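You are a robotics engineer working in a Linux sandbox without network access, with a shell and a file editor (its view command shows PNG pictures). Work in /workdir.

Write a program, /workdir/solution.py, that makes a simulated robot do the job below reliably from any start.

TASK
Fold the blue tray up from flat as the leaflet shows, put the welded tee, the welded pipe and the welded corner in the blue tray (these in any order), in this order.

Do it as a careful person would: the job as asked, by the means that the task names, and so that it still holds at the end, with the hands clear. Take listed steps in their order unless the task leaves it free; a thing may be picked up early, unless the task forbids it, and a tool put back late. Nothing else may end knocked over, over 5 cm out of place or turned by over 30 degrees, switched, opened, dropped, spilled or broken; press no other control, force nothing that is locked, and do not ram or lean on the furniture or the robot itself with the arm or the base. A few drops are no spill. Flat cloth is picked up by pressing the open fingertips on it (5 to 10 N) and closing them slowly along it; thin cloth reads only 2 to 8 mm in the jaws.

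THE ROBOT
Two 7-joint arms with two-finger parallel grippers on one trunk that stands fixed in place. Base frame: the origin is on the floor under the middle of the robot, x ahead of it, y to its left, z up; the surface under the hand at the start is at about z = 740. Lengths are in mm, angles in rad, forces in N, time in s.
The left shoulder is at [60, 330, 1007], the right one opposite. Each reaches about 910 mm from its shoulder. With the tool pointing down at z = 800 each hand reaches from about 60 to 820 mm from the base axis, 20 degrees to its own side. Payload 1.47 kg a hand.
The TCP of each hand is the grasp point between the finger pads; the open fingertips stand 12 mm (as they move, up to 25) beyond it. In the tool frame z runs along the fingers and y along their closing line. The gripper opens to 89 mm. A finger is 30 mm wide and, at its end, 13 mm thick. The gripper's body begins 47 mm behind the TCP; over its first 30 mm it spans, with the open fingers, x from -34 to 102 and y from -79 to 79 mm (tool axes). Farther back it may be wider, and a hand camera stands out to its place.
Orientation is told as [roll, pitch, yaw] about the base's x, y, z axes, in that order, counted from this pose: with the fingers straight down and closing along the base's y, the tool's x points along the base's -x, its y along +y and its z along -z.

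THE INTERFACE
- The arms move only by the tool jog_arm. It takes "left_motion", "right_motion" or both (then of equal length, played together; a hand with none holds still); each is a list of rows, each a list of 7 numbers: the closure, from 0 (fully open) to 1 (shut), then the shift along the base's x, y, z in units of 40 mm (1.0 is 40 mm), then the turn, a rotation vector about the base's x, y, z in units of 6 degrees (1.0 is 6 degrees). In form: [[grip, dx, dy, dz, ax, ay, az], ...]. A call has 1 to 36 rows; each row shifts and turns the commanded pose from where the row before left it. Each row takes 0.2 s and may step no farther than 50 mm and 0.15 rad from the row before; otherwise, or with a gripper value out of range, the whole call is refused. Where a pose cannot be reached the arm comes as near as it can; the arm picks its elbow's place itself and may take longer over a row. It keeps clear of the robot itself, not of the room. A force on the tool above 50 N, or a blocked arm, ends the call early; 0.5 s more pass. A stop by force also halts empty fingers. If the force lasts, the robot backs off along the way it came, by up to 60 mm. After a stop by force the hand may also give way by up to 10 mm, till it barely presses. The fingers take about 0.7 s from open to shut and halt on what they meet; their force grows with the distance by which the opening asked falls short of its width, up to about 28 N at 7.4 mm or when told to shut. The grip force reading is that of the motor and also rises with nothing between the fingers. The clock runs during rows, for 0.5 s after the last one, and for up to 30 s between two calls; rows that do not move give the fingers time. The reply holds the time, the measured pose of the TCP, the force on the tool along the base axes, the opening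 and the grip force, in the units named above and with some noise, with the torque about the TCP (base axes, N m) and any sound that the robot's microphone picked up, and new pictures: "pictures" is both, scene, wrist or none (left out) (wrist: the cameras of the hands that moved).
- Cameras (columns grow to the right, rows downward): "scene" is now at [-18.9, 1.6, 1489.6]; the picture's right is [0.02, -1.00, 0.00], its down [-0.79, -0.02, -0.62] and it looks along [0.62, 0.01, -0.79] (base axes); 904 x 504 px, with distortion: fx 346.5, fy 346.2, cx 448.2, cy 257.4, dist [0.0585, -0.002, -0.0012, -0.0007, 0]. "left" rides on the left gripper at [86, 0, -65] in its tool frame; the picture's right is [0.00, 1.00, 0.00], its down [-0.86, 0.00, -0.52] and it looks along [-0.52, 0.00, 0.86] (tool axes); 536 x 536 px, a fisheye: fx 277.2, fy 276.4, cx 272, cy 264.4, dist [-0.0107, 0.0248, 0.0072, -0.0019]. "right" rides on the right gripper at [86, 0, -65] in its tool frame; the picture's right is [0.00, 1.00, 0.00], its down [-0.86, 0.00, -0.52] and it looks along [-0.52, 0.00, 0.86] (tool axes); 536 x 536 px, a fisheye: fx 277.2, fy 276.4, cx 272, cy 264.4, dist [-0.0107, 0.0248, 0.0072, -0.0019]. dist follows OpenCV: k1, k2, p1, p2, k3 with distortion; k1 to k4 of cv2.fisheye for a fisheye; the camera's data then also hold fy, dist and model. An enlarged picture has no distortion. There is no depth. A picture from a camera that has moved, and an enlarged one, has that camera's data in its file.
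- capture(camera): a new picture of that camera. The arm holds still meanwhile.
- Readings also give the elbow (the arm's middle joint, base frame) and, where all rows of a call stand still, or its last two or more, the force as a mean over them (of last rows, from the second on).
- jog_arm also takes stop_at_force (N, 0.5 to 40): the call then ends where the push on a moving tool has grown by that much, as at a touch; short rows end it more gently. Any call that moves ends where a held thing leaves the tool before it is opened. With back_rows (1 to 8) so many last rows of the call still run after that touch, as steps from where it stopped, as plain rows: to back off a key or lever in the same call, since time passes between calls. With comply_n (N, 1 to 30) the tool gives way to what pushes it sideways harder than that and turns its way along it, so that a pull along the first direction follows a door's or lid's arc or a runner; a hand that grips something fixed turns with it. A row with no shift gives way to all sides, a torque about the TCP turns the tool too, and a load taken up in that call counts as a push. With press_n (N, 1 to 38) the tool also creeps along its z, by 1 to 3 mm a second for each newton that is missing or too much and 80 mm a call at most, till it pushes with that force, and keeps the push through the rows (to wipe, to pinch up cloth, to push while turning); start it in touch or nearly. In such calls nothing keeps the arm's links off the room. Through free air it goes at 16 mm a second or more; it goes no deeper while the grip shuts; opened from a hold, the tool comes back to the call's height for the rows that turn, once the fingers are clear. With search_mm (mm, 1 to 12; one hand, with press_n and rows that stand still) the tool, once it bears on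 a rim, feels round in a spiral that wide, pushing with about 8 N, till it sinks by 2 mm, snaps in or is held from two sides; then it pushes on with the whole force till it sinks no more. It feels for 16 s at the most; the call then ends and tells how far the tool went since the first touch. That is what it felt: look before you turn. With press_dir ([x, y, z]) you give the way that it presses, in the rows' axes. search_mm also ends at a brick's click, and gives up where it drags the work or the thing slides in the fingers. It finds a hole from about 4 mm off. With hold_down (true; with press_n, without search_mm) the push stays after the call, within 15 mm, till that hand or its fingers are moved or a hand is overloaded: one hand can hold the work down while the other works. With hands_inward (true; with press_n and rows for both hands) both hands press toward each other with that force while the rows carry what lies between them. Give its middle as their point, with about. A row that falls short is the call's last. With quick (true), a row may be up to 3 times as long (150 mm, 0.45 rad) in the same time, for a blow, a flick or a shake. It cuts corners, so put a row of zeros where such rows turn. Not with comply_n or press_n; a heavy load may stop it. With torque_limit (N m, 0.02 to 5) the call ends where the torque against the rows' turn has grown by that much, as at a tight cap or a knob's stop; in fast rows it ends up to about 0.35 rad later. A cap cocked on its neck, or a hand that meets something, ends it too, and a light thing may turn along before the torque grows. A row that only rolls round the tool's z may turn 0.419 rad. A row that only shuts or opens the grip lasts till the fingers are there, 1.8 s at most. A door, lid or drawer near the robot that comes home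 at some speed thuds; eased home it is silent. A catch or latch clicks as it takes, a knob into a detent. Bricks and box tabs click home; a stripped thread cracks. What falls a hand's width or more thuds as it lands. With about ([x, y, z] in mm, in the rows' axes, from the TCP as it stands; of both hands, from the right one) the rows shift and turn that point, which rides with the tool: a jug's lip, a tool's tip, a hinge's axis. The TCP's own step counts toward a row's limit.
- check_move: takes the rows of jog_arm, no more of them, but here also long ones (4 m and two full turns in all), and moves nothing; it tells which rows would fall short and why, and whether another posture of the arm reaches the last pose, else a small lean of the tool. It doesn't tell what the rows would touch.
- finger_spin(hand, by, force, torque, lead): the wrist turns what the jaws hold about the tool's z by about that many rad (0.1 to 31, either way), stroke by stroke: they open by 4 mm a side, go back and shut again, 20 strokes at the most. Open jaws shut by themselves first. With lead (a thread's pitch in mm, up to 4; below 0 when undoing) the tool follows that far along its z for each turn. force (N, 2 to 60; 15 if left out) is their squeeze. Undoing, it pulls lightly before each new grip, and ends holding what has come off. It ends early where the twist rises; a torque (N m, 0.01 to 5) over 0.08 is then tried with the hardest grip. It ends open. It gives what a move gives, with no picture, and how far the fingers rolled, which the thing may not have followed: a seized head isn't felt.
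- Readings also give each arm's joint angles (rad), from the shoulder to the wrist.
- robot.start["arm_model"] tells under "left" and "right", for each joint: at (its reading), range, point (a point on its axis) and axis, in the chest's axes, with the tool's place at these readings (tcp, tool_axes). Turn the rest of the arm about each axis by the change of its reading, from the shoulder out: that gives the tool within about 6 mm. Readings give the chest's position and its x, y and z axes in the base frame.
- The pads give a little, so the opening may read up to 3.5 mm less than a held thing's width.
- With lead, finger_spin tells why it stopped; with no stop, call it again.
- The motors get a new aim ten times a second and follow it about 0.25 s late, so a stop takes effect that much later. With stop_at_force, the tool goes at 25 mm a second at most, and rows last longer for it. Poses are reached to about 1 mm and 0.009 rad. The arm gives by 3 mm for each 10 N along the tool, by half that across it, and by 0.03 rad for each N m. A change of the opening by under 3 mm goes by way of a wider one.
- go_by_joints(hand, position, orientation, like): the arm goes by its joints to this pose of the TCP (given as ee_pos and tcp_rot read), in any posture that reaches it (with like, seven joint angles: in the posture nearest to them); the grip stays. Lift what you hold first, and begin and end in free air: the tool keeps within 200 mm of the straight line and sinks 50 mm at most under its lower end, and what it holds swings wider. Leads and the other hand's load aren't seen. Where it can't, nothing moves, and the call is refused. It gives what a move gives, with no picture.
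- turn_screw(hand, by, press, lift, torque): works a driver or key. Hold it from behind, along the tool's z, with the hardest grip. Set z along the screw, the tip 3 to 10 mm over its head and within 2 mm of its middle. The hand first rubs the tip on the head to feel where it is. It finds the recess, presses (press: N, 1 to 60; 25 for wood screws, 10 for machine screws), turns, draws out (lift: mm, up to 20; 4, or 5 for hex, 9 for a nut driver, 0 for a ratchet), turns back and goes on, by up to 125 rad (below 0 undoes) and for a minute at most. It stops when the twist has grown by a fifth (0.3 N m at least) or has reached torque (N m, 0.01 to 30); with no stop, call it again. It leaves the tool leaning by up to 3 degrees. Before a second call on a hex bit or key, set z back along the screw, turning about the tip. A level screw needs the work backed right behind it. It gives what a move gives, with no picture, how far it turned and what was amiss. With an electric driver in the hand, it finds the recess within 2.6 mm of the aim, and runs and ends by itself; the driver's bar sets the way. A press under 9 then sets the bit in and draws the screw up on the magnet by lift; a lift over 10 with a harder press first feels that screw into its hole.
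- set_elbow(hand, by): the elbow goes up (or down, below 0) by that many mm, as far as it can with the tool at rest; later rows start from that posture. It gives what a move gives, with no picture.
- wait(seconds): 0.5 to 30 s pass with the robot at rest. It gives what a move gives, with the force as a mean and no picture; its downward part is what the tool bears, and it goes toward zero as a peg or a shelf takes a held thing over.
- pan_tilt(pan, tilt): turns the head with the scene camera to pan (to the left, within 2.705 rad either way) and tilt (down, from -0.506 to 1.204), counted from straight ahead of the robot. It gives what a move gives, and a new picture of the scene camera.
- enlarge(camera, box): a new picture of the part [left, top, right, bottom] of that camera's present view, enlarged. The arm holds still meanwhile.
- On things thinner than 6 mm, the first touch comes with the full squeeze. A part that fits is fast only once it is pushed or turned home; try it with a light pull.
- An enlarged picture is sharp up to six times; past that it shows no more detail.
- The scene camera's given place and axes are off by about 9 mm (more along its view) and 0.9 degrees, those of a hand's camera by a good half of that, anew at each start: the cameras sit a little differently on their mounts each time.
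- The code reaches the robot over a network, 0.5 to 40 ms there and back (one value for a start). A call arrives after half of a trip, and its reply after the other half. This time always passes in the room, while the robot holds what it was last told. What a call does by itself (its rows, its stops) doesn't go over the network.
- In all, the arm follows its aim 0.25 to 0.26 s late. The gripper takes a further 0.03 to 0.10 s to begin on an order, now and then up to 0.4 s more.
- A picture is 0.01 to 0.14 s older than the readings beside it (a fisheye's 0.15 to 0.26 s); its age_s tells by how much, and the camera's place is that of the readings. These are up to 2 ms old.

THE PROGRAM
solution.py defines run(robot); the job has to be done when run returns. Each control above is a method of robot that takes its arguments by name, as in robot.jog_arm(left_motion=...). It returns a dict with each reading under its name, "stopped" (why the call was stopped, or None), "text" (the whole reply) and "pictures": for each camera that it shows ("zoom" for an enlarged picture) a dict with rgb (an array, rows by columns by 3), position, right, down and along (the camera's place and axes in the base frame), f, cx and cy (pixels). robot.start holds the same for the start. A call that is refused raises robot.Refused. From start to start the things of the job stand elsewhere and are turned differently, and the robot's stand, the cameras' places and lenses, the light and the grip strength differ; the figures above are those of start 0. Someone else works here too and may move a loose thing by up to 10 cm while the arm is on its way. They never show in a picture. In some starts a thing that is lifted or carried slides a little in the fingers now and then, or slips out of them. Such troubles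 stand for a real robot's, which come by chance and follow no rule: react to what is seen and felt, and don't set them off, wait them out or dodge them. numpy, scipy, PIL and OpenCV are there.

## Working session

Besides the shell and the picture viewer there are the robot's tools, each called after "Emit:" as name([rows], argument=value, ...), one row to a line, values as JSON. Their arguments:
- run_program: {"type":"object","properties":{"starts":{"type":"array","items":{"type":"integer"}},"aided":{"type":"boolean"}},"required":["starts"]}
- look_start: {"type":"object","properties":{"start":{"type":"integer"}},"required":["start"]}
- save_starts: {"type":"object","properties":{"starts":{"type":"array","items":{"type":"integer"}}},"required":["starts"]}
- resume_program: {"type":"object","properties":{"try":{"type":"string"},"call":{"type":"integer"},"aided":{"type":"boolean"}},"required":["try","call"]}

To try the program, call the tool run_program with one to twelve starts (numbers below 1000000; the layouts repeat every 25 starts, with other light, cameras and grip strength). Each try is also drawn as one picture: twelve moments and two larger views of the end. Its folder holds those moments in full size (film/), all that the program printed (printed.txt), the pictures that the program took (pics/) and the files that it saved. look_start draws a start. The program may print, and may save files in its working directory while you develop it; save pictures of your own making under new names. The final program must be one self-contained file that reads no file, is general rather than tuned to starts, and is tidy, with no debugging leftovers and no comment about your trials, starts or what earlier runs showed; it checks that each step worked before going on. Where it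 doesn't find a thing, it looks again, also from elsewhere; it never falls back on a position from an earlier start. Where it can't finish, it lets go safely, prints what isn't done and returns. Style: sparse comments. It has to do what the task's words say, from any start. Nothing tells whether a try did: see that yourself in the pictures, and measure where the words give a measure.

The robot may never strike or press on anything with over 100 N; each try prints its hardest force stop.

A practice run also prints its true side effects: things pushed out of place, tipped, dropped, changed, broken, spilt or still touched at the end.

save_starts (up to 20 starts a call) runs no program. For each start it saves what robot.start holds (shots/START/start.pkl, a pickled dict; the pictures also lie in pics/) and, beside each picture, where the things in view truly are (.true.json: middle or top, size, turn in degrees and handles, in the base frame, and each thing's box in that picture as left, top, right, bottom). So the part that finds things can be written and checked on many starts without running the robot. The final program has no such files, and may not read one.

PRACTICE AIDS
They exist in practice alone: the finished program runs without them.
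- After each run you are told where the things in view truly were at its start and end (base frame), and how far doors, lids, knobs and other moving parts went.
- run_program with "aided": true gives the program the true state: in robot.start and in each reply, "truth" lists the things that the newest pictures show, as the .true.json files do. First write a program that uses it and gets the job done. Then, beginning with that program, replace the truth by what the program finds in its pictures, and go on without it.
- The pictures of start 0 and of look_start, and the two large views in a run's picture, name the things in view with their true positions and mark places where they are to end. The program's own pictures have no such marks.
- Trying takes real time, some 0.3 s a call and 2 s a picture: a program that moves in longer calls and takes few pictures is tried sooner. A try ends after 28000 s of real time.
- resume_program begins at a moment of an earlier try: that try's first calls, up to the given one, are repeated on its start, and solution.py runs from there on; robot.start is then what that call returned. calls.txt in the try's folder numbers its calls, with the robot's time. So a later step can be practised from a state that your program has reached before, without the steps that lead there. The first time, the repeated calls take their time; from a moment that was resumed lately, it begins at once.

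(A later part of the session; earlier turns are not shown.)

Emit:
run_program(starts=[26,27,35])

```text
start 26: the program ran to its end; ended at 1200 s after 632 calls; force stops 0; side effects: none; picture: runs/060_start26/film.png
truly, at the start (base frame, mm): blue tray middle [490.0, -21.0, 741.0], turned 111.0 degrees; welded tee middle [536.0, 366.0, 758.0], turned -142.0 degrees; blue tray inside top [486.0, -22.0, 743.0], turned 111.0 degrees; welded pipe middle [636.0, -309.0, 760.0], turned 87.0 degrees; welded corner middle [560.0, -297.0, 758.0], turned 6.0 degrees; blue tray left back ear middle [448.0, -181.0, 741.0], turned to 0.0 degrees (shut 90.0, open 0.0); blue tray right outer wall middle [439.0, 110.0, 741.0], turned to 0.0 degrees (shut 90.0, open 0.0); blue tray right wall top middle [427.0, 142.0, 741.0], turned to 0.0 degrees (shut 90.0, open 0.0); blue tray right inner wall middle [414.0, 174.0, 741.0], turned to 0.0 degrees (shut 90.0, open 0.0); blue tray right front ear middle [531.0, 140.0, 741.0], turned to 0.0 degrees (shut 90.0, open 0.0); blue tray right back ear middle [351.0, 70.0, 741.0], turned to 0.0 degrees (shut 90.0, open 0.0); blue tray left outer wall middle [540.0, -151.0, 741.0], turned to 0.0 degrees (shut 90.0, open 0.0); blue tray left wall top middle [553.0, -184.0, 741.0], turned to 0.0 degrees (shut 90.0, open 0.0); blue tray back wall middle [398.0, -56.0, 741.0], turned to 0.0 degrees (shut 90.0, open 0.0); blue tray left inner wall middle [565.0, -216.0, 741.0], turned to 0.0 degrees (shut 90.0, open 0.0); blue tray front wall middle [581.0, 15.0, 741.0], turned to 0.0 degrees (shut 90.0, open 0.0)
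truly, at the end (base frame, mm): blue tray middle [496.0, 40.0, 742.0], turned 91.0 degrees; welded tee middle [540.0, 438.0, 758.0], turned -134.0 degrees; blue tray inside top [492.0, 40.0, 743.0], turned 91.0 degrees; welded pipe middle [636.0, -309.0, 760.0], turned 87.0 degrees; welded corner middle [559.0, -361.0, 758.0], turned -2.0 degrees; blue tray right inner wall middle [494.0, 233.0, 768.0], turned to 59.5 degrees (shut 90.0, open 0.0); blue tray right wall top middle [494.0, 214.0, 742.0], turned to 0.5 degrees (shut 90.0, open 0.0); blue tray right outer wall middle [495.0, 180.0, 742.0], turned to -0.1 degrees (shut 90.0, open 0.0); blue tray right back ear middle [453.0, 145.0, 776.0], turned to 88.1 degrees (shut 90.0, open 0.0); blue tray left inner wall middle [498.0, -169.0, 748.0], turned to 12.6 degrees (shut 90.0, open 0.0); blue tray right front ear middle [536.0, 154.0, 775.0], turned to 72.5 degrees (shut 90.0, open 0.0); blue tray left wall top middle [497.0, -135.0, 742.0], turned to -0.2 degrees (shut 90.0, open 0.0); long apron middle [554.0, -801.0, 767.0], turned 0.0 degrees; blue tray left outer wall middle [497.0, -100.0, 742.0], turned to 0.0 degrees (shut 90.0, open 0.0); blue tray left back ear middle [454.0, -73.0, 776.0], turned to 75.7 degrees (shut 90.0, open 0.0)
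truly, parts that move: blue tray left back ear turns from 90 (shut) to 0 (open) degrees: 0 at the start, -1.2 to 149 on the way, 75.7 at the end; blue tray right outer wall turns from 90 (shut) to 0 (open) degrees: 0 at the start, -0.1 to 6.2 on the way, -0.1 at the end; blue tray right wall top turns from 90 (shut) to 0 (open) degrees: 0 at the start, -0.3 to 13.5 on the way, 0.5 at the end; blue tray right inner wall turns from 90 (shut) to 0 (open) degrees: 0 at the start, 0 to 70.9 on the way, 59.5 at the end; blue tray right front ear turns from 90 (shut) to 0 (open) degrees: 0 at the start, -6.6 to 154.4 on the way, 72.5 at the end; blue tray right back ear turns from 90 (shut) to 0 (open) degrees: 0 at the start, -1.2 to 151 on the way, 88.1 at the end; blue tray left outer wall turns from 90 (shut) to 0 (open) degrees: 0 at the start, -0.1 to 2 on the way, 0 at the end; blue tray left wall top turns from 90 (shut) to 0 (open) degrees: 0 at the start, -0.5 to 13.9 on the way, -0.2 at the end
Not done: folding the tray, the tee, the pipe, the corner (close_end failed again and again).

start 27: the program ran to its end; ended at 246 s after 227 calls; force stops 0; side effects: none; picture: runs/060_start27/film.png
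truly, at the start (base frame, mm): blue tray middle [664.0, 166.0, 741.0], turned -86.0 degrees; welded tee middle [454.0, 110.0, 758.0], turned 80.0 degrees; blue tray inside top [668.0, 166.0, 743.0], turned -86.0 degrees; welded pipe middle [439.0, -338.0, 760.0], turned -121.0 degrees; welded corner middle [540.0, -497.0, 758.0], turned -152.0 degrees; blue tray front wall middle [566.0, 158.0, 741.0], turned to 0.0 degrees (shut 90.0, open 0.0); blue tray left front ear middle [557.0, 293.0, 741.0], turned to 0.0 degrees (shut 90.0, open 0.0); blue tray right front ear middle [578.0, 24.0, 741.0], turned to 0.0 degrees (shut 90.0, open 0.0); blue tray left outer wall middle [653.0, 305.0, 741.0], turned to 0.0 degrees (shut 90.0, open 0.0); blue tray left wall top middle [651.0, 340.0, 741.0], turned to 0.0 degrees (shut 90.0, open 0.0); blue tray left inner wall middle [648.0, 374.0, 741.0], turned to 0.0 degrees (shut 90.0, open 0.0); blue tray right outer wall middle [675.0, 26.0, 741.0], turned to 0.0 degrees (shut 90.0, open 0.0); blue tray right inner wall middle [680.0, -43.0, 741.0], turned to 0.0 degrees (shut 90.0, open 0.0); blue tray right wall top middle [677.0, -9.0, 741.0], turned to 0.0 degrees (shut 90.0, open 0.0)
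truly, at the end (base frame, mm): blue tray middle [664.0, 166.0, 741.0], turned -86.0 degrees; welded tee middle [454.0, 110.0, 758.0], turned 80.0 degrees; blue tray inside top [668.0, 166.0, 743.0], turned -86.0 degrees; welded pipe middle [439.0, -338.0, 760.0], turned -121.0 degrees; welded corner middle [540.0, -497.0, 758.0], turned -152.0 degrees; blue tray left front ear middle [557.0, 293.0, 741.0], turned to 0.0 degrees (shut 90.0, open 0.0); blue tray left inner wall middle [648.0, 374.0, 741.0], turned to 0.0 degrees (shut 90.0, open 0.0); blue tray left wall top middle [651.0, 340.0, 741.0], turned to 0.0 degrees (shut 90.0, open 0.0); blue tray left outer wall middle [653.0, 305.0, 741.0], turned to 0.0 degrees (shut 90.0, open 0.0); blue tray front wall middle [566.0, 158.0, 741.0], turned to 0.0 degrees (shut 90.0, open 0.0); blue tray left back ear middle [750.0, 307.0, 741.0], turned to 0.0 degrees (shut 90.0, open 0.0)
truly, parts that move: blue tray front wall turns from 90 (shut) to 0 (open) degrees: 0 at the start, 0 to 0 on the way, 0 at the end; blue tray left front ear turns from 90 (shut) to 0 (open) degrees: 0 at the start, 0 to 0 on the way, 0 at the end; blue tray right front ear turns from 90 (shut) to 0 (open) degrees: 0 at the start, 0 to 0 on the way, 0 at the end; blue tray left outer wall turns from 90 (shut) to 0 (open) degrees: 0 at the start, 0 to 0 on the way, 0 at the end; blue tray left wall top turns from 90 (shut) to 0 (open) degrees: 0 at the start, 0 to 0 on the way, 0 at the end; blue tray left inner wall turns from 90 (shut) to 0 (open) degrees: 0 at the start, 0 to 0 on the way, 0 at the end; blue tray right outer wall turns from 90 (shut) to 0 (open) degrees: 0 at the start, 0 to 0 on the way, 0 at the end; blue tray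 right inner wall turns from 90 (shut) to 0 (open) degrees: 0 at the start, 0 to 0 on the way, 0 at the end
Not done: folding the tray, the tee, the pipe, the corner (the blank could not be slid to a place to fold it).

start 35: the program ran to its end; ended at 1162 s after 662 calls; force stops 0; side effects: none; picture: runs/060_start35/film.png
truly, at the start (base frame, mm): blue tray middle [578.0, 138.0, 741.0], turned -104.0 degrees; welded tee middle [518.0, 382.0, 758.0], turned -28.0 degrees; blue tray inside top [582.0, 137.0, 743.0], turned -104.0 degrees; welded pipe middle [634.0, -127.0, 760.0], turned -81.0 degrees; welded corner middle [664.0, -217.0, 758.0], turned -113.0 degrees; blue tray right inner wall middle [526.0, -64.0, 741.0], turned to 0.0 degrees (shut 90.0, open 0.0); blue tray front wall middle [483.0, 163.0, 741.0], turned to 0.0 degrees (shut 90.0, open 0.0); blue tray right wall top middle [534.0, -31.0, 741.0], turned to 0.0 degrees (shut 90.0, open 0.0); blue tray left front ear middle [518.0, 293.0, 741.0], turned to 0.0 degrees (shut 90.0, open 0.0); blue tray right front ear middle [451.0, 32.0, 741.0], turned to 0.0 degrees (shut 90.0, open 0.0); blue tray right outer wall middle [543.0, 3.0, 741.0], turned to 0.0 degrees (shut 90.0, open 0.0); blue tray left outer wall middle [613.0, 274.0, 741.0], turned to 0.0 degrees (shut 90.0, open 0.0); blue tray left wall top middle [622.0, 308.0, 741.0], turned to 0.0 degrees (shut 90.0, open 0.0); blue tray right back ear middle [638.0, -17.0, 741.0], turned to 0.0 degrees (shut 90.0, open 0.0); blue tray left inner wall middle [630.0, 341.0, 741.0], turned to 0.0 degrees (shut 90.0, open 0.0); blue tray back wall middle [673.0, 114.0, 741.0], turned to 0.0 degrees (shut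 90.0, open 0.0)
truly, at the end (base frame, mm): blue tray middle [471.0, 40.0, 741.0], turned -89.0 degrees; welded tee middle [469.0, 95.0, 761.0], turned -89.0 degrees; blue tray inside top [475.0, 40.0, 743.0], turned -89.0 degrees; welded pipe middle [471.0, 44.0, 763.0], turned -177.0 degrees; welded corner middle [472.0, -15.0, 761.0], turned -179.0 degrees; blue tray left wall top middle [469.0, 145.0, 805.0], turned to 85.9 degrees (shut 90.0, open 0.0); blue tray left outer wall middle [469.0, 148.0, 773.0], turned to 89.5 degrees (shut 90.0, open 0.0); blue tray left front ear middle [431.0, 144.0, 773.0], turned to 89.6 degrees (shut 90.0, open 0.0); blue tray left inner wall middle [469.0, 141.0, 774.0], turned to 93.4 degrees (shut 90.0, open 0.0); blue tray left back ear middle [508.0, 146.0, 774.0], turned to 89.5 degrees (shut 90.0, open 0.0); long apron middle [604.0, -751.0, 767.0], turned 0.0 degrees; long apron middle [604.0, -797.0, 767.0], turned 0.0 degrees; blue tray right wall top middle [473.0, -65.0, 805.0], turned to 84.2 degrees (shut 90.0, open 0.0)
truly, parts that move: blue tray right inner wall turns from 90 (shut) to 0 (open) degrees: 0 at the start, 0 to 141.3 on the way, 95.1 at the end; blue tray front wall turns from 90 (shut) to 0 (open) degrees: 0 at the start, -0.6 to 137.7 on the way, 88 at the end; blue tray right wall top turns from 90 (shut) to 0 (open) degrees: 0 at the start, -0.3 to 85.4 on the way, 84.2 at the end; blue tray left front ear turns from 90 (shut) to 0 (open) degrees: 0 at the start, -4.1 to 153.9 on the way, 89.6 at the end; blue tray right front ear turns from 90 (shut) to 0 (open) degrees: 0 at the start, -4.1 to 152.1 on the way, 89.6 at the end; blue tray right outer wall turns from 90 (shut) to 0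 (open) degrees: 0 at the start, -0.1 to 90.5 on the way, 89.6 at the end; blue tray left outer wall turns from 90 (shut) to 0 (open) degrees: 0 at the start, -0.1 to 90.4 on the way, 89.5 at the end; blue tray left wall top turns from 90 (shut) to 0 (open) degrees: 0 at the start, -0.4 to 88.2 on the way, 85.9 at the end
Not done: the corner (not all parts were found and moved).
```

```bash
cd /workdir; ls; ls runs | tail -8; wc -l src/*.py
```

```text
__pycache__
dev
pics
runs
shots
solution.py
src
start0
058_start33
058_start34
058_start35
058_start36
059_start31
060_start26
060_start27
060_start35
  239 src/a_base.py
  162 src/b_tray.py
   84 src/c_eyes.py
  267 src/c_see.py
  311 src/d_fold.py
   83 src/e_parts.py
  180 src/f_job.py
   14 src/ortho.py
   15 src/rec.py
   18 src/t1.py
   11 src/t2.py
   13 src/t_load.py
   18 src/x_click.py
    7 src/x_close.py
   50 src/x_fold.py
   32 src/x_job.py
    0 src/x_run.py
   34 src/x_survey.py
   15 src/y_truth.py
   47 src/z_dbg.py
 1600 total
```

```bash
cd /workdir; cat src/f_job.py
```

```text
# Half sizes of the rectangles round the blank that have to be free of parts while it is slid and while it is folded.
SLIDING_ROOM = ((170, 205), (105, 320), (210, 110))
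FOLDING_ROOM = ((175, 205), (100, 370), (210, 110))


class Job:
    def __init__(self, robot):
        self.arms = Arms(robot)
        self.eyes = Eyes(self.arms)
        self.tray = self.table = None
        self.parts, self.inside = [], []
        self.locked = set()

    def look(self):
        self.arms.rest(*HANDS)
        self.tray = self.eyes.measure(self.tray)

    def survey(self):
        """Finds the table, the leaflet and the parts that are not in the tray."""
        self.look()
        self.table = Table(self.eyes.wide())
        missing = [name for name in PRISMS if all(name != part.name for part in self.inside)]
        self.parts = self.eyes.find_parts(self.table, self.things(), missing)

    def things(self, *parts):
        return [self.tray, *parts] + ([self.table.leaflet] if self.table.leaflet else [])

    def attempt(self, step, *args):
        """Runs a step. If it goes wrong, the fingers let go and the hands rise."""
        try:
            step(*args)
            return True
        except Trouble as trouble:
            print(f'{step.__name__}: {trouble}')
            self.arms.withdraw()
            return False

    def stations(self):
        """The poses through which the blank slides to where both hands can work on it."""
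        front = self.table.front(40)
        x = front + 170 if front < 345 else min(front + 110, max(500, front + 85))
        goal, now = vec(max(x, 470), 40, 0), vec(*self.tray.centre[:2], self.tray.yaw)
        count = int(max(abs(now[2]) / 12, norm(goal[:2] - now[:2]) / 40)) + 1
        return np.linspace(now, goal, count + 1)

    def in_the_way(self, place, stations, margin=0):
        rooms = [(station, SLIDING_ROOM) for station in stations] + [(stations[-1], FOLDING_ROOM)]
        return any(np.all(np.abs(Thing(*station).local(place)[:2]) < vec(*half) + margin)
                   for station, halves in rooms for half in halves)

    def parking_place(self, hand, part, stations):
        others = cloud(self.things(*[p for p in self.parts if p.name != part.name]))
        places = sorted((vec(x, y, TABLE) for x in range(360, 720, 20) for y in range(-600, 601, 20)),
                        key=lambda place: norm(place - part.centre))
        for place in places:
            if (self.table.margin(place) > 65 and 330 < norm(place - shoulder(hand)) < 610
                    and norm((others - place)[:, :2]).min() > 65 and not self.in_the_way(place, stations, 15)):
                swing = heading(place - shoulder(hand)) - heading(part.centre - shoulder(hand))
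                return part.moved(*place[:2], part.yaw + swing)
        raise Trouble(f'no room to put the {part.name} aside')

    def shift_part(self, part, stations=None):
        """Puts a part in the tray, or aside if the blank has stations to pass or the part is too far off for that."""
        hand, others = nearer_hand(part.centre), [p for p in self.parts if p is not part]
        hover(self.arms, hand, part.centre, 130, self.things(*self.parts))
        views = [self.eyes.around(hand, [part.centre], 75, 0.8)]
        part = max(climb(part, views, (4, 2, 1, 0.5)), read_part([part.name], part.centre, views),
                   key=lambda p: likeness(p, views))
        if coverage(part, views) < 0.7:
            raise Trouble(f'the {part.name} is not where it was')
        grasp = plan_grasp(self.arms, hand, part, self.things(*others))
        aside = stations is not None or grasp.lean
        if aside:
            goal = self.parking_place(hand, part, self.stations()[-1:] if stations is None else stations)
        else:
            goal = goal_in_tray(hand, grasp, self.tray, self.inside)
        pick(self.arms, hand, grasp)
        bring(self.arms, hand, grasp, goal, 0 if aside else CARD)
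        if not aside:
            self.inside.append(goal)

    def place_blank(self):
        for _ in range(12):
            self.survey()
            stations = self.stations()
            blocking = [part for part in self.parts if self.in_the_way(part.centre, stations)]
            if blocking:
                self.attempt(self.shift_part, min(blocking, key=lambda part: part.centre[0]), stations)
            elif np.any(np.abs(stations[-1] - stations[0]) > (8, 20, 4)):
                self.attempt(carry, self.arms, self.tray, stations[1:])
                self.tray = self.tray.moved(*stations[-1])
            else:
                return
        raise GiveUp('the blank could not be slid to a place to fold it')

    def close_end(self, hand):
        arms, tray, end, other = self.arms, self.tray, SIDE[hand], OTHER[hand]
        (hold_end if -end in self.locked else brace_ears)(arms, tray, other)
        clicks = arms.clicks
        (press_again if tray.bend['outer', end] > 80 else roll_end)(arms, tray, hand)
        if arms.clicks > clicks:
            self.locked.add(end)
        let_go(arms, other, max(36, arms.width(other)))

    def next_fold(self, tried):
        """The step that the tray needs next, with its arguments, and the bends that it should leave."""
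        bend, given = self.tray.bend, (self.arms, self.tray)
        self.locked = {end for end in self.locked if bend['outer', end] > 80}
        if not self.locked:
            if min(bend['wall', s] for s in SIGNS) < 6:
                return (prise_walls, *given, tried[prise_walls]), {('wall', s): 11 for s in SIGNS}
            for hand, side in SIDE.items():
                if bend['wall', side] < 65:
                    return (raise_wall, *given, hand), {('wall', side): 82}
        for hand, end in SIDE.items():
            sides = [s for s in (-1, 1) if bend['ear', s, end] < 68 and bend['outer', end] < 30]
            if sides:
                return (fold_ears, *given, hand, sides), {('ear', s, end): 90 for s in sides}
        if not self.locked:
            if min(self.tray.flap(e) for e in SIGNS) < 7:
                return (prise_flaps, *given, tried[prise_flaps]), {('inner', e): 13 for e in SIGNS}
            if min(bend['wall', s] for s in SIGNS) < 79.5 and tried[tuck_walls] < 2:
                return (tuck_walls, *given, 'left', SIGNS), {('wall', s): 82 for s in SIGNS}
        for hand, end in SIDE.items():
            if end not in self.locked:
                return (self.close_end, hand), {(name, end): 90 for name in ('outer', 'strip', 'inner')}
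        return None, None

    def fold(self):
        tried = Counter()
        while True:
            step, expected = self.next_fold(tried)
            if not step:
                return
            tried[step[0]] += 1
            if tried[step[0]] > 6:
                raise GiveUp(f'{step[0].__name__} failed again and again')
            if self.attempt(*step):
                self.tray = self.tray.bent(expected)
            self.look()

    def check_inside(self):
        """Looks down into the tray and notes which parts lie there."""
        hover(self.arms, 'left', self.tray.at(40, 0, 0), 190, self.things())
        view = self.eyes.around('left', self.tray.solids(), 10, 0.8)
        self.inside = read_contents(self.tray, view, self.inside)

    def fill(self):
        for _ in range(12):
            self.survey()
            if self.parts:
                if self.attempt(self.shift_part, min(self.parts, key=lambda part: part.centre[0])):
                    continue
            self.attempt(self.check_inside)
            if len(self.inside) == len(PRISMS):
                return
        raise GiveUp('not all parts were found and moved')

    def work(self):
        self.arms.rest(*HANDS)
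        self.eyes.turn_head(0, 0.9)
        self.tray = self.eyes.calibrate(self.eyes.search(Tray(0, 0, 0)))
        self.place_blank()
        self.tray = self.eyes.calibrate(self.tray)
        self.fold()
        self.fill()


def run(robot):
    job = Job(robot)
    try:
        job.work()
    except (GiveUp, Trouble, robot.Refused) as reason:
        job.arms.withdraw()
        left = ['folding the tray'] * (len(job.locked) < 2)
        left += [f'the {name}' for name in PRISMS if all(name != part.name for part in job.inside)]
        print(f'Not done: {", ".join(left)} ({reason}).')
    job.arms.rest(*HANDS)
```

```bash
cd /workdir; cat src/a_base.py src/b_tray.py
```

```text
"""Folds the blue tray from its flat blank and puts the three welded parts in it."""
import copy
from collections import Counter
from functools import partial

import cv2
import numpy as np
from scipy.ndimage import map_coordinates
from scipy.optimize import least_squares
from scipy.spatial.transform import Rotation

HANDS = ('left', 'right')
OTHER = {'left': 'right', 'right': 'left'}
SIDE = {'left': 1, 'right': -1}
DOWN = np.diag([-1.0, 1.0, -1.0])
UP = np.array([0.0, 0.0, 1.0])
STILL = [(None, None, None)]
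OPENING = 89.0
TABLE = 740.0
POSTURE = [-1.6, 0.6, 1.6, 2.1, -0.5, 1.2, -2.4]
HAND_BODY = [[(-8, 8), (-81, 81), (-100, -36)], [(-38, 38), (-50, 50), (-260, -47)], [(68, 104), (-16, 16), (-104, -60)],
             [(25, 70), (-6, 6), (-130, -90)], [(-67, -30), (-22, 22), (-145, -95)]]
JOINT_GIVE = np.array([0.5, 0.74, 1.66, 2.08, 5.5, 1.77, 0.0]) * 1e-6


class Trouble(Exception):
    """A step went wrong; the hands have to be freed before anything else is tried."""


class GiveUp(Exception):
    """The job cannot be finished."""


def vec(*values):
    return np.array(values, float)


def sin(degrees):
    return np.sin(np.radians(degrees))


def cos(degrees):
    return np.cos(np.radians(degrees))


def turn(rotvec):
    return Rotation.from_rotvec(rotvec).as_matrix()


def rx(degrees):
    return turn([np.radians(degrees), 0, 0])


def ry(degrees):
    return turn([0, np.radians(degrees), 0])


def rz(degrees):
    return turn([0, 0, np.radians(degrees)])


def wrap(degrees, period=360):
    return (degrees + period / 2) % period - period / 2


def norm(v):
    return np.linalg.norm(v, axis=-1)


def closure(width):
    return float(np.clip(1 - width / OPENING, 0, 1))


def finger_length(grip):
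    """How far the fingertips stand beyond the TCP."""
    return np.interp(grip, [0, 0.125, 0.25, 0.375, 0.5, 0.75, 1], [12.4, 16.3, 19.5, 22, 23.9, 25.3, 24.5])


def tip_at(point, rot, grip, finger=0):
    """The waypoint that puts one finger's inner tip edge (0: the middle between both) at a point."""
    return point - rot @ vec(0, finger * OPENING / 2 * (1 - grip), finger_length(grip)), rot, grip


def shoulder(hand):
    return vec(60, 330 * SIDE[hand], TABLE)


def nearer_hand(place):
    return 'left' if place[1] > 0 else 'right'


def heading(way):
    return np.degrees(np.arctan2(way[1], way[0]))


def wrist_yaw(hand, place, line):
    """The yaw, within the wrist's range at that place, that makes the fingers close along a heading."""
    return wrap(line + 90 - (middle := heading(place - shoulder(hand)) + 100 * SIDE[hand]), 180) + middle


def clearance(pose, points):
    """How far a hand in that pose stays from the points, and all but its fingers from the table."""
    place, rot, grip = pose
    half = OPENING / 2 * (1 - grip)
    boxes = np.array([[(-15, 15), (-half - 13, half + 13), (-5, finger_length(grip))],
                      [(-12, 12), (-half - 30, half + 30), (-47, -5)], *HAND_BODY])
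    local = ((points - place) @ rot)[:, None]
    gap = norm(np.maximum(np.maximum(boxes[..., 0] - local, local - boxes[..., 1]), 0)).min(initial=99)
    return min(gap, place[2] - TABLE + (boxes[2:] * rot[2][:, None]).min(axis=2).sum(axis=1).min())


class Arms:
    """Keeps the readings and the commanded poses, and turns waypoints (place, axes, closure) into rows."""

    def __init__(self, robot):
        self.robot = robot
        self.state = dict(robot.start)
        self.aim = {h: self.pose(h) for h in HANDS}
        self.grip = {h: closure(self.width(h)) for h in HANDS}
        self.clicks = 0

    def call(self, control, **args):
        reply = getattr(self.robot, control)(**args)
        self.state.update(reply)
        self.clicks += sum(line.count('click') for line in reply['text'].split('\n') if line.startswith('heard'))
        return reply

    def pose(self, hand):
        rot = Rotation.from_euler('xyz', self.state[hand + '_tcp_rot']).as_matrix() @ DOWN
        return vec(*self.state[hand + '_ee_pos']), rot

    def force(self, hand):
        return vec(*self.state[hand + '_contact_force'])

    def width(self, hand):
        return self.state[hand + '_gripper_width']

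    def joints(self, hand):
        """Point and axis of every joint, from the shoulder out, and the fingertip, in the chest's axes."""
        model = self.state['arm_model'][hand]
        rot, shift, joints = np.eye(3), np.zeros(3), []
        for point, axis, at, now in zip(model['point'], model['axis'], model['at'], self.state[hand + '_joint angles']):
            point, axis = rot @ point + shift, rot @ axis
            joints.append((point, axis))
            step = turn(axis * (now - at))
            rot, shift = step @ rot, step @ (shift - point) + point
        along = rot @ model['tool_axes'][2]
        return joints, rot @ model['tcp'] + shift + 24 * along, along

    def give(self, hand, force):
        """How far the fingertip yields to a force on it."""
        joints, tip, along = self.joints(hand)
        jacobian = np.array([np.cross(axis, tip - point) for point, axis in joints]).T
        return (jacobian * JOINT_GIVE @ jacobian.T + 0.16 * np.outer(along, along) + 0.04 * np.eye(3)) @ force

    def rows(self, hand, way, step, swing):
        (place, rot), grip = self.aim[hand], self.grip[hand]
        rows = []
        for to_place, to_rot, to_grip in way:
            to_place = place if to_place is None else to_place
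            to_rot = rot if to_rot is None else to_rot
            grip = grip if to_grip is None else to_grip
            shift, angle = to_place - place, Rotation.from_matrix(to_rot @ rot.T).as_rotvec()
            count = int(max(1, np.ceil(max(norm(shift) / step, norm(angle) / swing))))
            rows += [[float(v) for v in (grip, *shift / count / 40, *np.degrees(angle) / count / 6)]] * count
            place, rot = to_place, to_rot
        return rows, (place, rot), grip

    def both(self, ways, step=40, swing=0.14, carrying=False):
        """Plays the hands' waypoints together. False if a carried thing left the fingers."""
        plans = {h: self.rows(h, way, step, swing) for h, way in ways.items()}
        count = max(len(rows) for rows, _, _ in plans.values())
        for hand, (rows, self.aim[hand], self.grip[hand]) in plans.items():
            rows += [[self.grip[hand], 0, 0, 0, 0, 0, 0]] * (count - len(rows))
        for first in range(0, count, 36):
            reply = self.call('jog_arm', **{h + '_motion': plan[0][first:first + 36] for h, plan in plans.items()})
            stopped = reply['stopped'] or ('out of reach' if 'out of reach' in reply['text'] else None)
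            if not stopped:
                continue
            self.aim.update({h: self.pose(h) for h in plans})
            if 'left the tool' not in stopped:
                raise Trouble(stopped)
            if carrying:
                return False
            return self.both({h: [(*plan[1], plan[2])] for h, plan in plans.items()}, step, swing)
        return True

    def move(self, hand, *way, **how):
        return self.both({hand: way}, **how)

    def feel(self, hand, place, force):
        """Goes toward a place till something is touched. Returns how far short of it the hand stopped."""
        rows, self.aim[hand], _ = self.rows(hand, [(place, None, None)], 5, 1)
        reply = self.call('jog_arm', stop_at_force=force, **{hand + '_motion': rows})
        if reply['stopped']:
            self.aim[hand] = self.pose(hand)
        return norm(self.aim[hand][0] - place)

    def reaches(self, hand, *way):
        rows = self.rows(hand, way, 150, 0.5)[0]
        return 'every row is in reach' in self.robot.check_move(**{hand + '_motion': rows})['text']

    def settle(self, *hands):
        """In free air: takes the poses that the hands really have as the commanded ones."""
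        self.both({h: STILL * 2 for h in hands})
        self.aim.update({h: self.pose(h) for h in hands})

    def unwind(self, hand, place, rot):
        """Goes to a pose in free air by the joints, into the arm's usual posture."""
        angles = Rotation.from_matrix(rot @ DOWN).as_euler('xyz')
        self.call('go_by_joints', hand=hand, position=place.tolist(), orientation=angles.tolist(), like=POSTURE)
        self.settle(hand)

    def rest(self, *hands):
        """Puts hands out to the sides, where their cameras look at the middle of the table."""
        for hand in hands:
            side, here = SIDE[hand], self.pose(hand)[0]
            place = vec(440, 460 * side, 1000)
            if norm(here - place) < 5:
                continue
            if here[2] < 1000:
                try:
                    self.move(hand, (vec(*here[:2], max(here[2], 900)), None, None), (vec(480, 300 * side, 980), None, 0))
                except Trouble:
                    pass
            self.unwind(hand, place, rx(-40 * side) @ rz(15 * side) @ DOWN)

    def withdraw(self):
        """Opens the fingers a little and takes both hands straight up, whatever they were doing."""
        for hand in HANDS:
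            for _ in range(4):
                place, rot = self.aim[hand] = self.pose(hand)
                if place[2] > TABLE + 125:
                    break
                try:
                    self.move(hand, (None, None, closure(self.width(hand) + 14)), *STILL * 2)
                    self.move(hand, (vec(*place[:2], TABLE + 140), None, None), step=15)
                except Trouble:
                    pass


# The blank, in its own axes: x across the tray, y along it. Sides (x) and ends (y) are told by their sign.
HALF_WIDTH, HALF_LENGTH, CARD = 66.5, 108.0, 3.0
WALL, OUTER, STRIP, INNER = 63.0, 63.5, 7.0, 60.5
EAR_HINGE = 105.0
WALL_EDGE = HALF_WIDTH + WALL
FLAP_EDGE = HALF_LENGTH + OUTER + STRIP + INNER
SIGNS = (1, -1)
CREASES = ([('wall', s) for s in SIGNS] + [('ear', s, e) for s in SIGNS for e in SIGNS]
           + [(name, e) for name in ('outer', 'strip', 'inner') for e in SIGNS])


class Thing:
    """Something that lies on the table at x and y, turned by yaw degrees."""

    def __init__(self, x, y, yaw):
        self.centre, self.yaw, self.rot = vec(x, y, TABLE), yaw, rz(yaw)

    def at(self, x, y, z):
        return self.centre + self.rot @ vec(x, y, z)

    def local(self, points):
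        return (points - self.centre) @ self.rot

    def moved(self, x, y, yaw):
        other = copy.copy(self)
        Thing.__init__(other, x, y, yaw)
        return other

    def shifted(self, shift):
        return self.moved(*(vec(*self.centre[:2], self.yaw) + shift))


class Tray(Thing):
    """The blank, with how far each crease is bent, in degrees."""
    colour, radius = 'blue', 150

    def __init__(self, x, y, yaw, bend=None):
        super().__init__(x, y, yaw)
        self.bend = bend or dict.fromkeys(CREASES, 0.0)

    def flap(self, end):
        """The slope of the inner wall: 0 when flat, 270 when it hangs down inside."""
        return sum(self.bend[name, end] for name in ('outer', 'strip', 'inner'))

    def hidden(self):
        """The creases that are rolled into an end wall; only then does it stay upright."""
        return [c for c in CREASES if c[0] in ('ear', 'strip', 'inner') and self.bend['outer', c[-1]] > 80]

    def bent(self, bend):
        return Tray(*self.centre[:2], self.yaw, {**self.bend, **bend})

    def panels(self):
        """Each panel's origin and its axes: along its crease, away from it, and out of its inner face."""
        x, y, z = self.rot.T

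        def hinged(origin, along, out, normal, angle):
            c, s = cos(angle), sin(angle)
            return origin, np.array([along, out * c + normal * s, normal * c - out * s])

        middle = self.centre + z * CARD / 2
        frames = {('floor',): (middle, self.rot.T)}
        for s in SIGNS:
            origin, axes = frames['wall', s] = hinged(middle + s * HALF_WIDTH * x, y, s * x, z, self.bend['wall', s])
            for e in SIGNS:
                frames['ear', s, e] = hinged(origin + e * EAR_HINGE * y, axes[1], e * y, axes[2], self.bend['ear', s, e])
            origin, axes = middle, np.array([x, s * y, z])
            for name, length in (('outer', HALF_LENGTH), ('strip', OUTER), ('inner', STRIP)):
                origin, axes = frames[name, s] = hinged(origin + length * axes[1], *axes, self.bend[name, s])
        return frames

    def solids(self):
        return [origin + OUTLINES[name[0]] @ axes[:2] for name, (origin, axes) in self.panels().items()]

    def points(self):
        return np.vstack([origin + RIMS[name[0]][:, :2] @ axes[:2] for name, (origin, axes) in self.panels().items()])

    def holds(self, part):
        return np.all(np.abs(self.local(part.centre)[:2]) < (HALF_WIDTH, HALF_LENGTH))


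def rim(corners, spacing=6):
    """Points along a polygon's sides, each with the way that its side runs."""
    corners = np.array(corners, float)
    points = []
    for start, stop in zip(corners, np.roll(corners, -1, axis=0)):
        count = int(norm(stop - start) / spacing)
        points += [[*(start + (stop - start) * (i + 0.5) / count), *(stop - start) / norm(stop - start)]
                   for i in range(count)]
    return np.array(points)


def rectangle(x0, y0, x1, y1):
    return [(x0, y0), (x1, y0), (x1, y1), (x0, y1)]


OUTLINES = {'floor': rectangle(-HALF_WIDTH, -HALF_LENGTH, HALF_WIDTH, HALF_LENGTH),
            'wall': rectangle(-106.3, -1.5, 106.3, WALL),
            'ear': [(3.8, -1.5), (60.9, -1.5), (58.3, 37.5), (45, 62.2), (7.1, 62.2), (3.8, 58.1)],
            'outer': rectangle(-67.3, -1.5, 67.3, OUTER + 1.3),
            'strip': rectangle(-63.3, -1.5, 63.3, STRIP + 1.5),
            'inner': [(-63.3, 0), (63.3, 0), (60, INNER), (-60, INNER)]}
RIMS = {name: rim(corners) for name, corners in OUTLINES.items()}
RIMS['floor'] = np.vstack([rim(rectangle(35.5 * s - 14, 101.5 * e - 2.4, 35.5 * s + 14, 101.5 * e + 2.4)[::-1])
                           for s in SIGNS for e in SIGNS])


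# Each part is a prism: its length, the convex pieces of its profile, and the rolls in which it can lie (None: on end).
PRISMS = {'tee': (56, [rectangle(-20, -18, 20, -12), rectangle(-3, -12, 3, 18)], (0, 119.5, None)),
          'pipe': (40, [[(16.2 * cos(a), 16.2 * sin(a)) for a in range(0, 360, 20)]], (None, 0)),
          'corner': (36, [rectangle(-20, -20, 20, -14), rectangle(-20, -14, -14, 20)], (None, 0, 225))}
LEAVES = {'tee': [(0, 6, 0, 6)], 'corner': [(9, -17, 90, 6), (-17, 9, 0, 6)],
          'pipe': [(0, 0, yaw, 32) for yaw in range(0, 180, 30)]}


class Part(Thing):
    colour, radius = 'steel', 25

    def __init__(self, name, roll, x, y, yaw):
        super().__init__(x, y, yaw)
        self.name, self.roll = name, roll
        self.length, profile, rolls = PRISMS[name]
        self.usual = roll == rolls[0]
        lie = np.eye(3) if roll is None else rx(90) @ rz(roll)
        pieces = [np.array([(*corner, z) for corner in piece for z in (-self.length / 2, self.length / 2)]) @ lie.T
                  for piece in profile]
        low, high = np.vstack(pieces).min(axis=0), np.vstack(pieces).max(axis=0)
        self.pieces = [piece - ((low[0] + high[0]) / 2, 0, low[2]) for piece in pieces]
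        self.height = high[2] - low[2]

    def solids(self):
        return [self.centre + piece @ self.rot.T for piece in self.pieces]

    def points(self):
        shares = np.linspace(0, 1, 5)[:, None, None, None]
        return np.vstack([(shares * s + (1 - shares) * s[:, None]).reshape(-1, 3) for s in self.solids()])

    def grasps(self):
        """Where the fingertips may close on it: the point between them, the heading of their line, the width."""
        if self.roll is None:
            return [(self.at(x, y, self.height - 25), self.yaw + yaw, width) for x, y, yaw, width in LEAVES[self.name]]
        by_ends = self.at(0, 0, 4), self.yaw + 90, self.length
        if self.name == 'corner' and self.roll == 0:
            by_ends = self.at(-8, 0, 4), *by_ends[1:]
        if self.name == 'corner':
            return [by_ends]
        if self.name == 'pipe':
            return [(self.at(0, 0, 5), self.yaw, 32), by_ends]
        return [(self.at(0, 0, 13), self.yaw, 6), by_ends] if self.usual else [by_ends]


class Leaflet(Thing):
    """An easel, told by the middle of its foot. Its board leans back along its x."""
    HALF, SLOPE, LEAN = 210, 297, 27

    def points(self):
        return np.array([self.at(up * sin(self.LEAN), y, up * cos(self.LEAN))
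                         for up in np.linspace(0, self.SLOPE, 20) for y in np.linspace(-self.HALF, self.HALF, 29)])

    def solids(self):
        return [self.points()[[0, 28, -29, -1]]]
```

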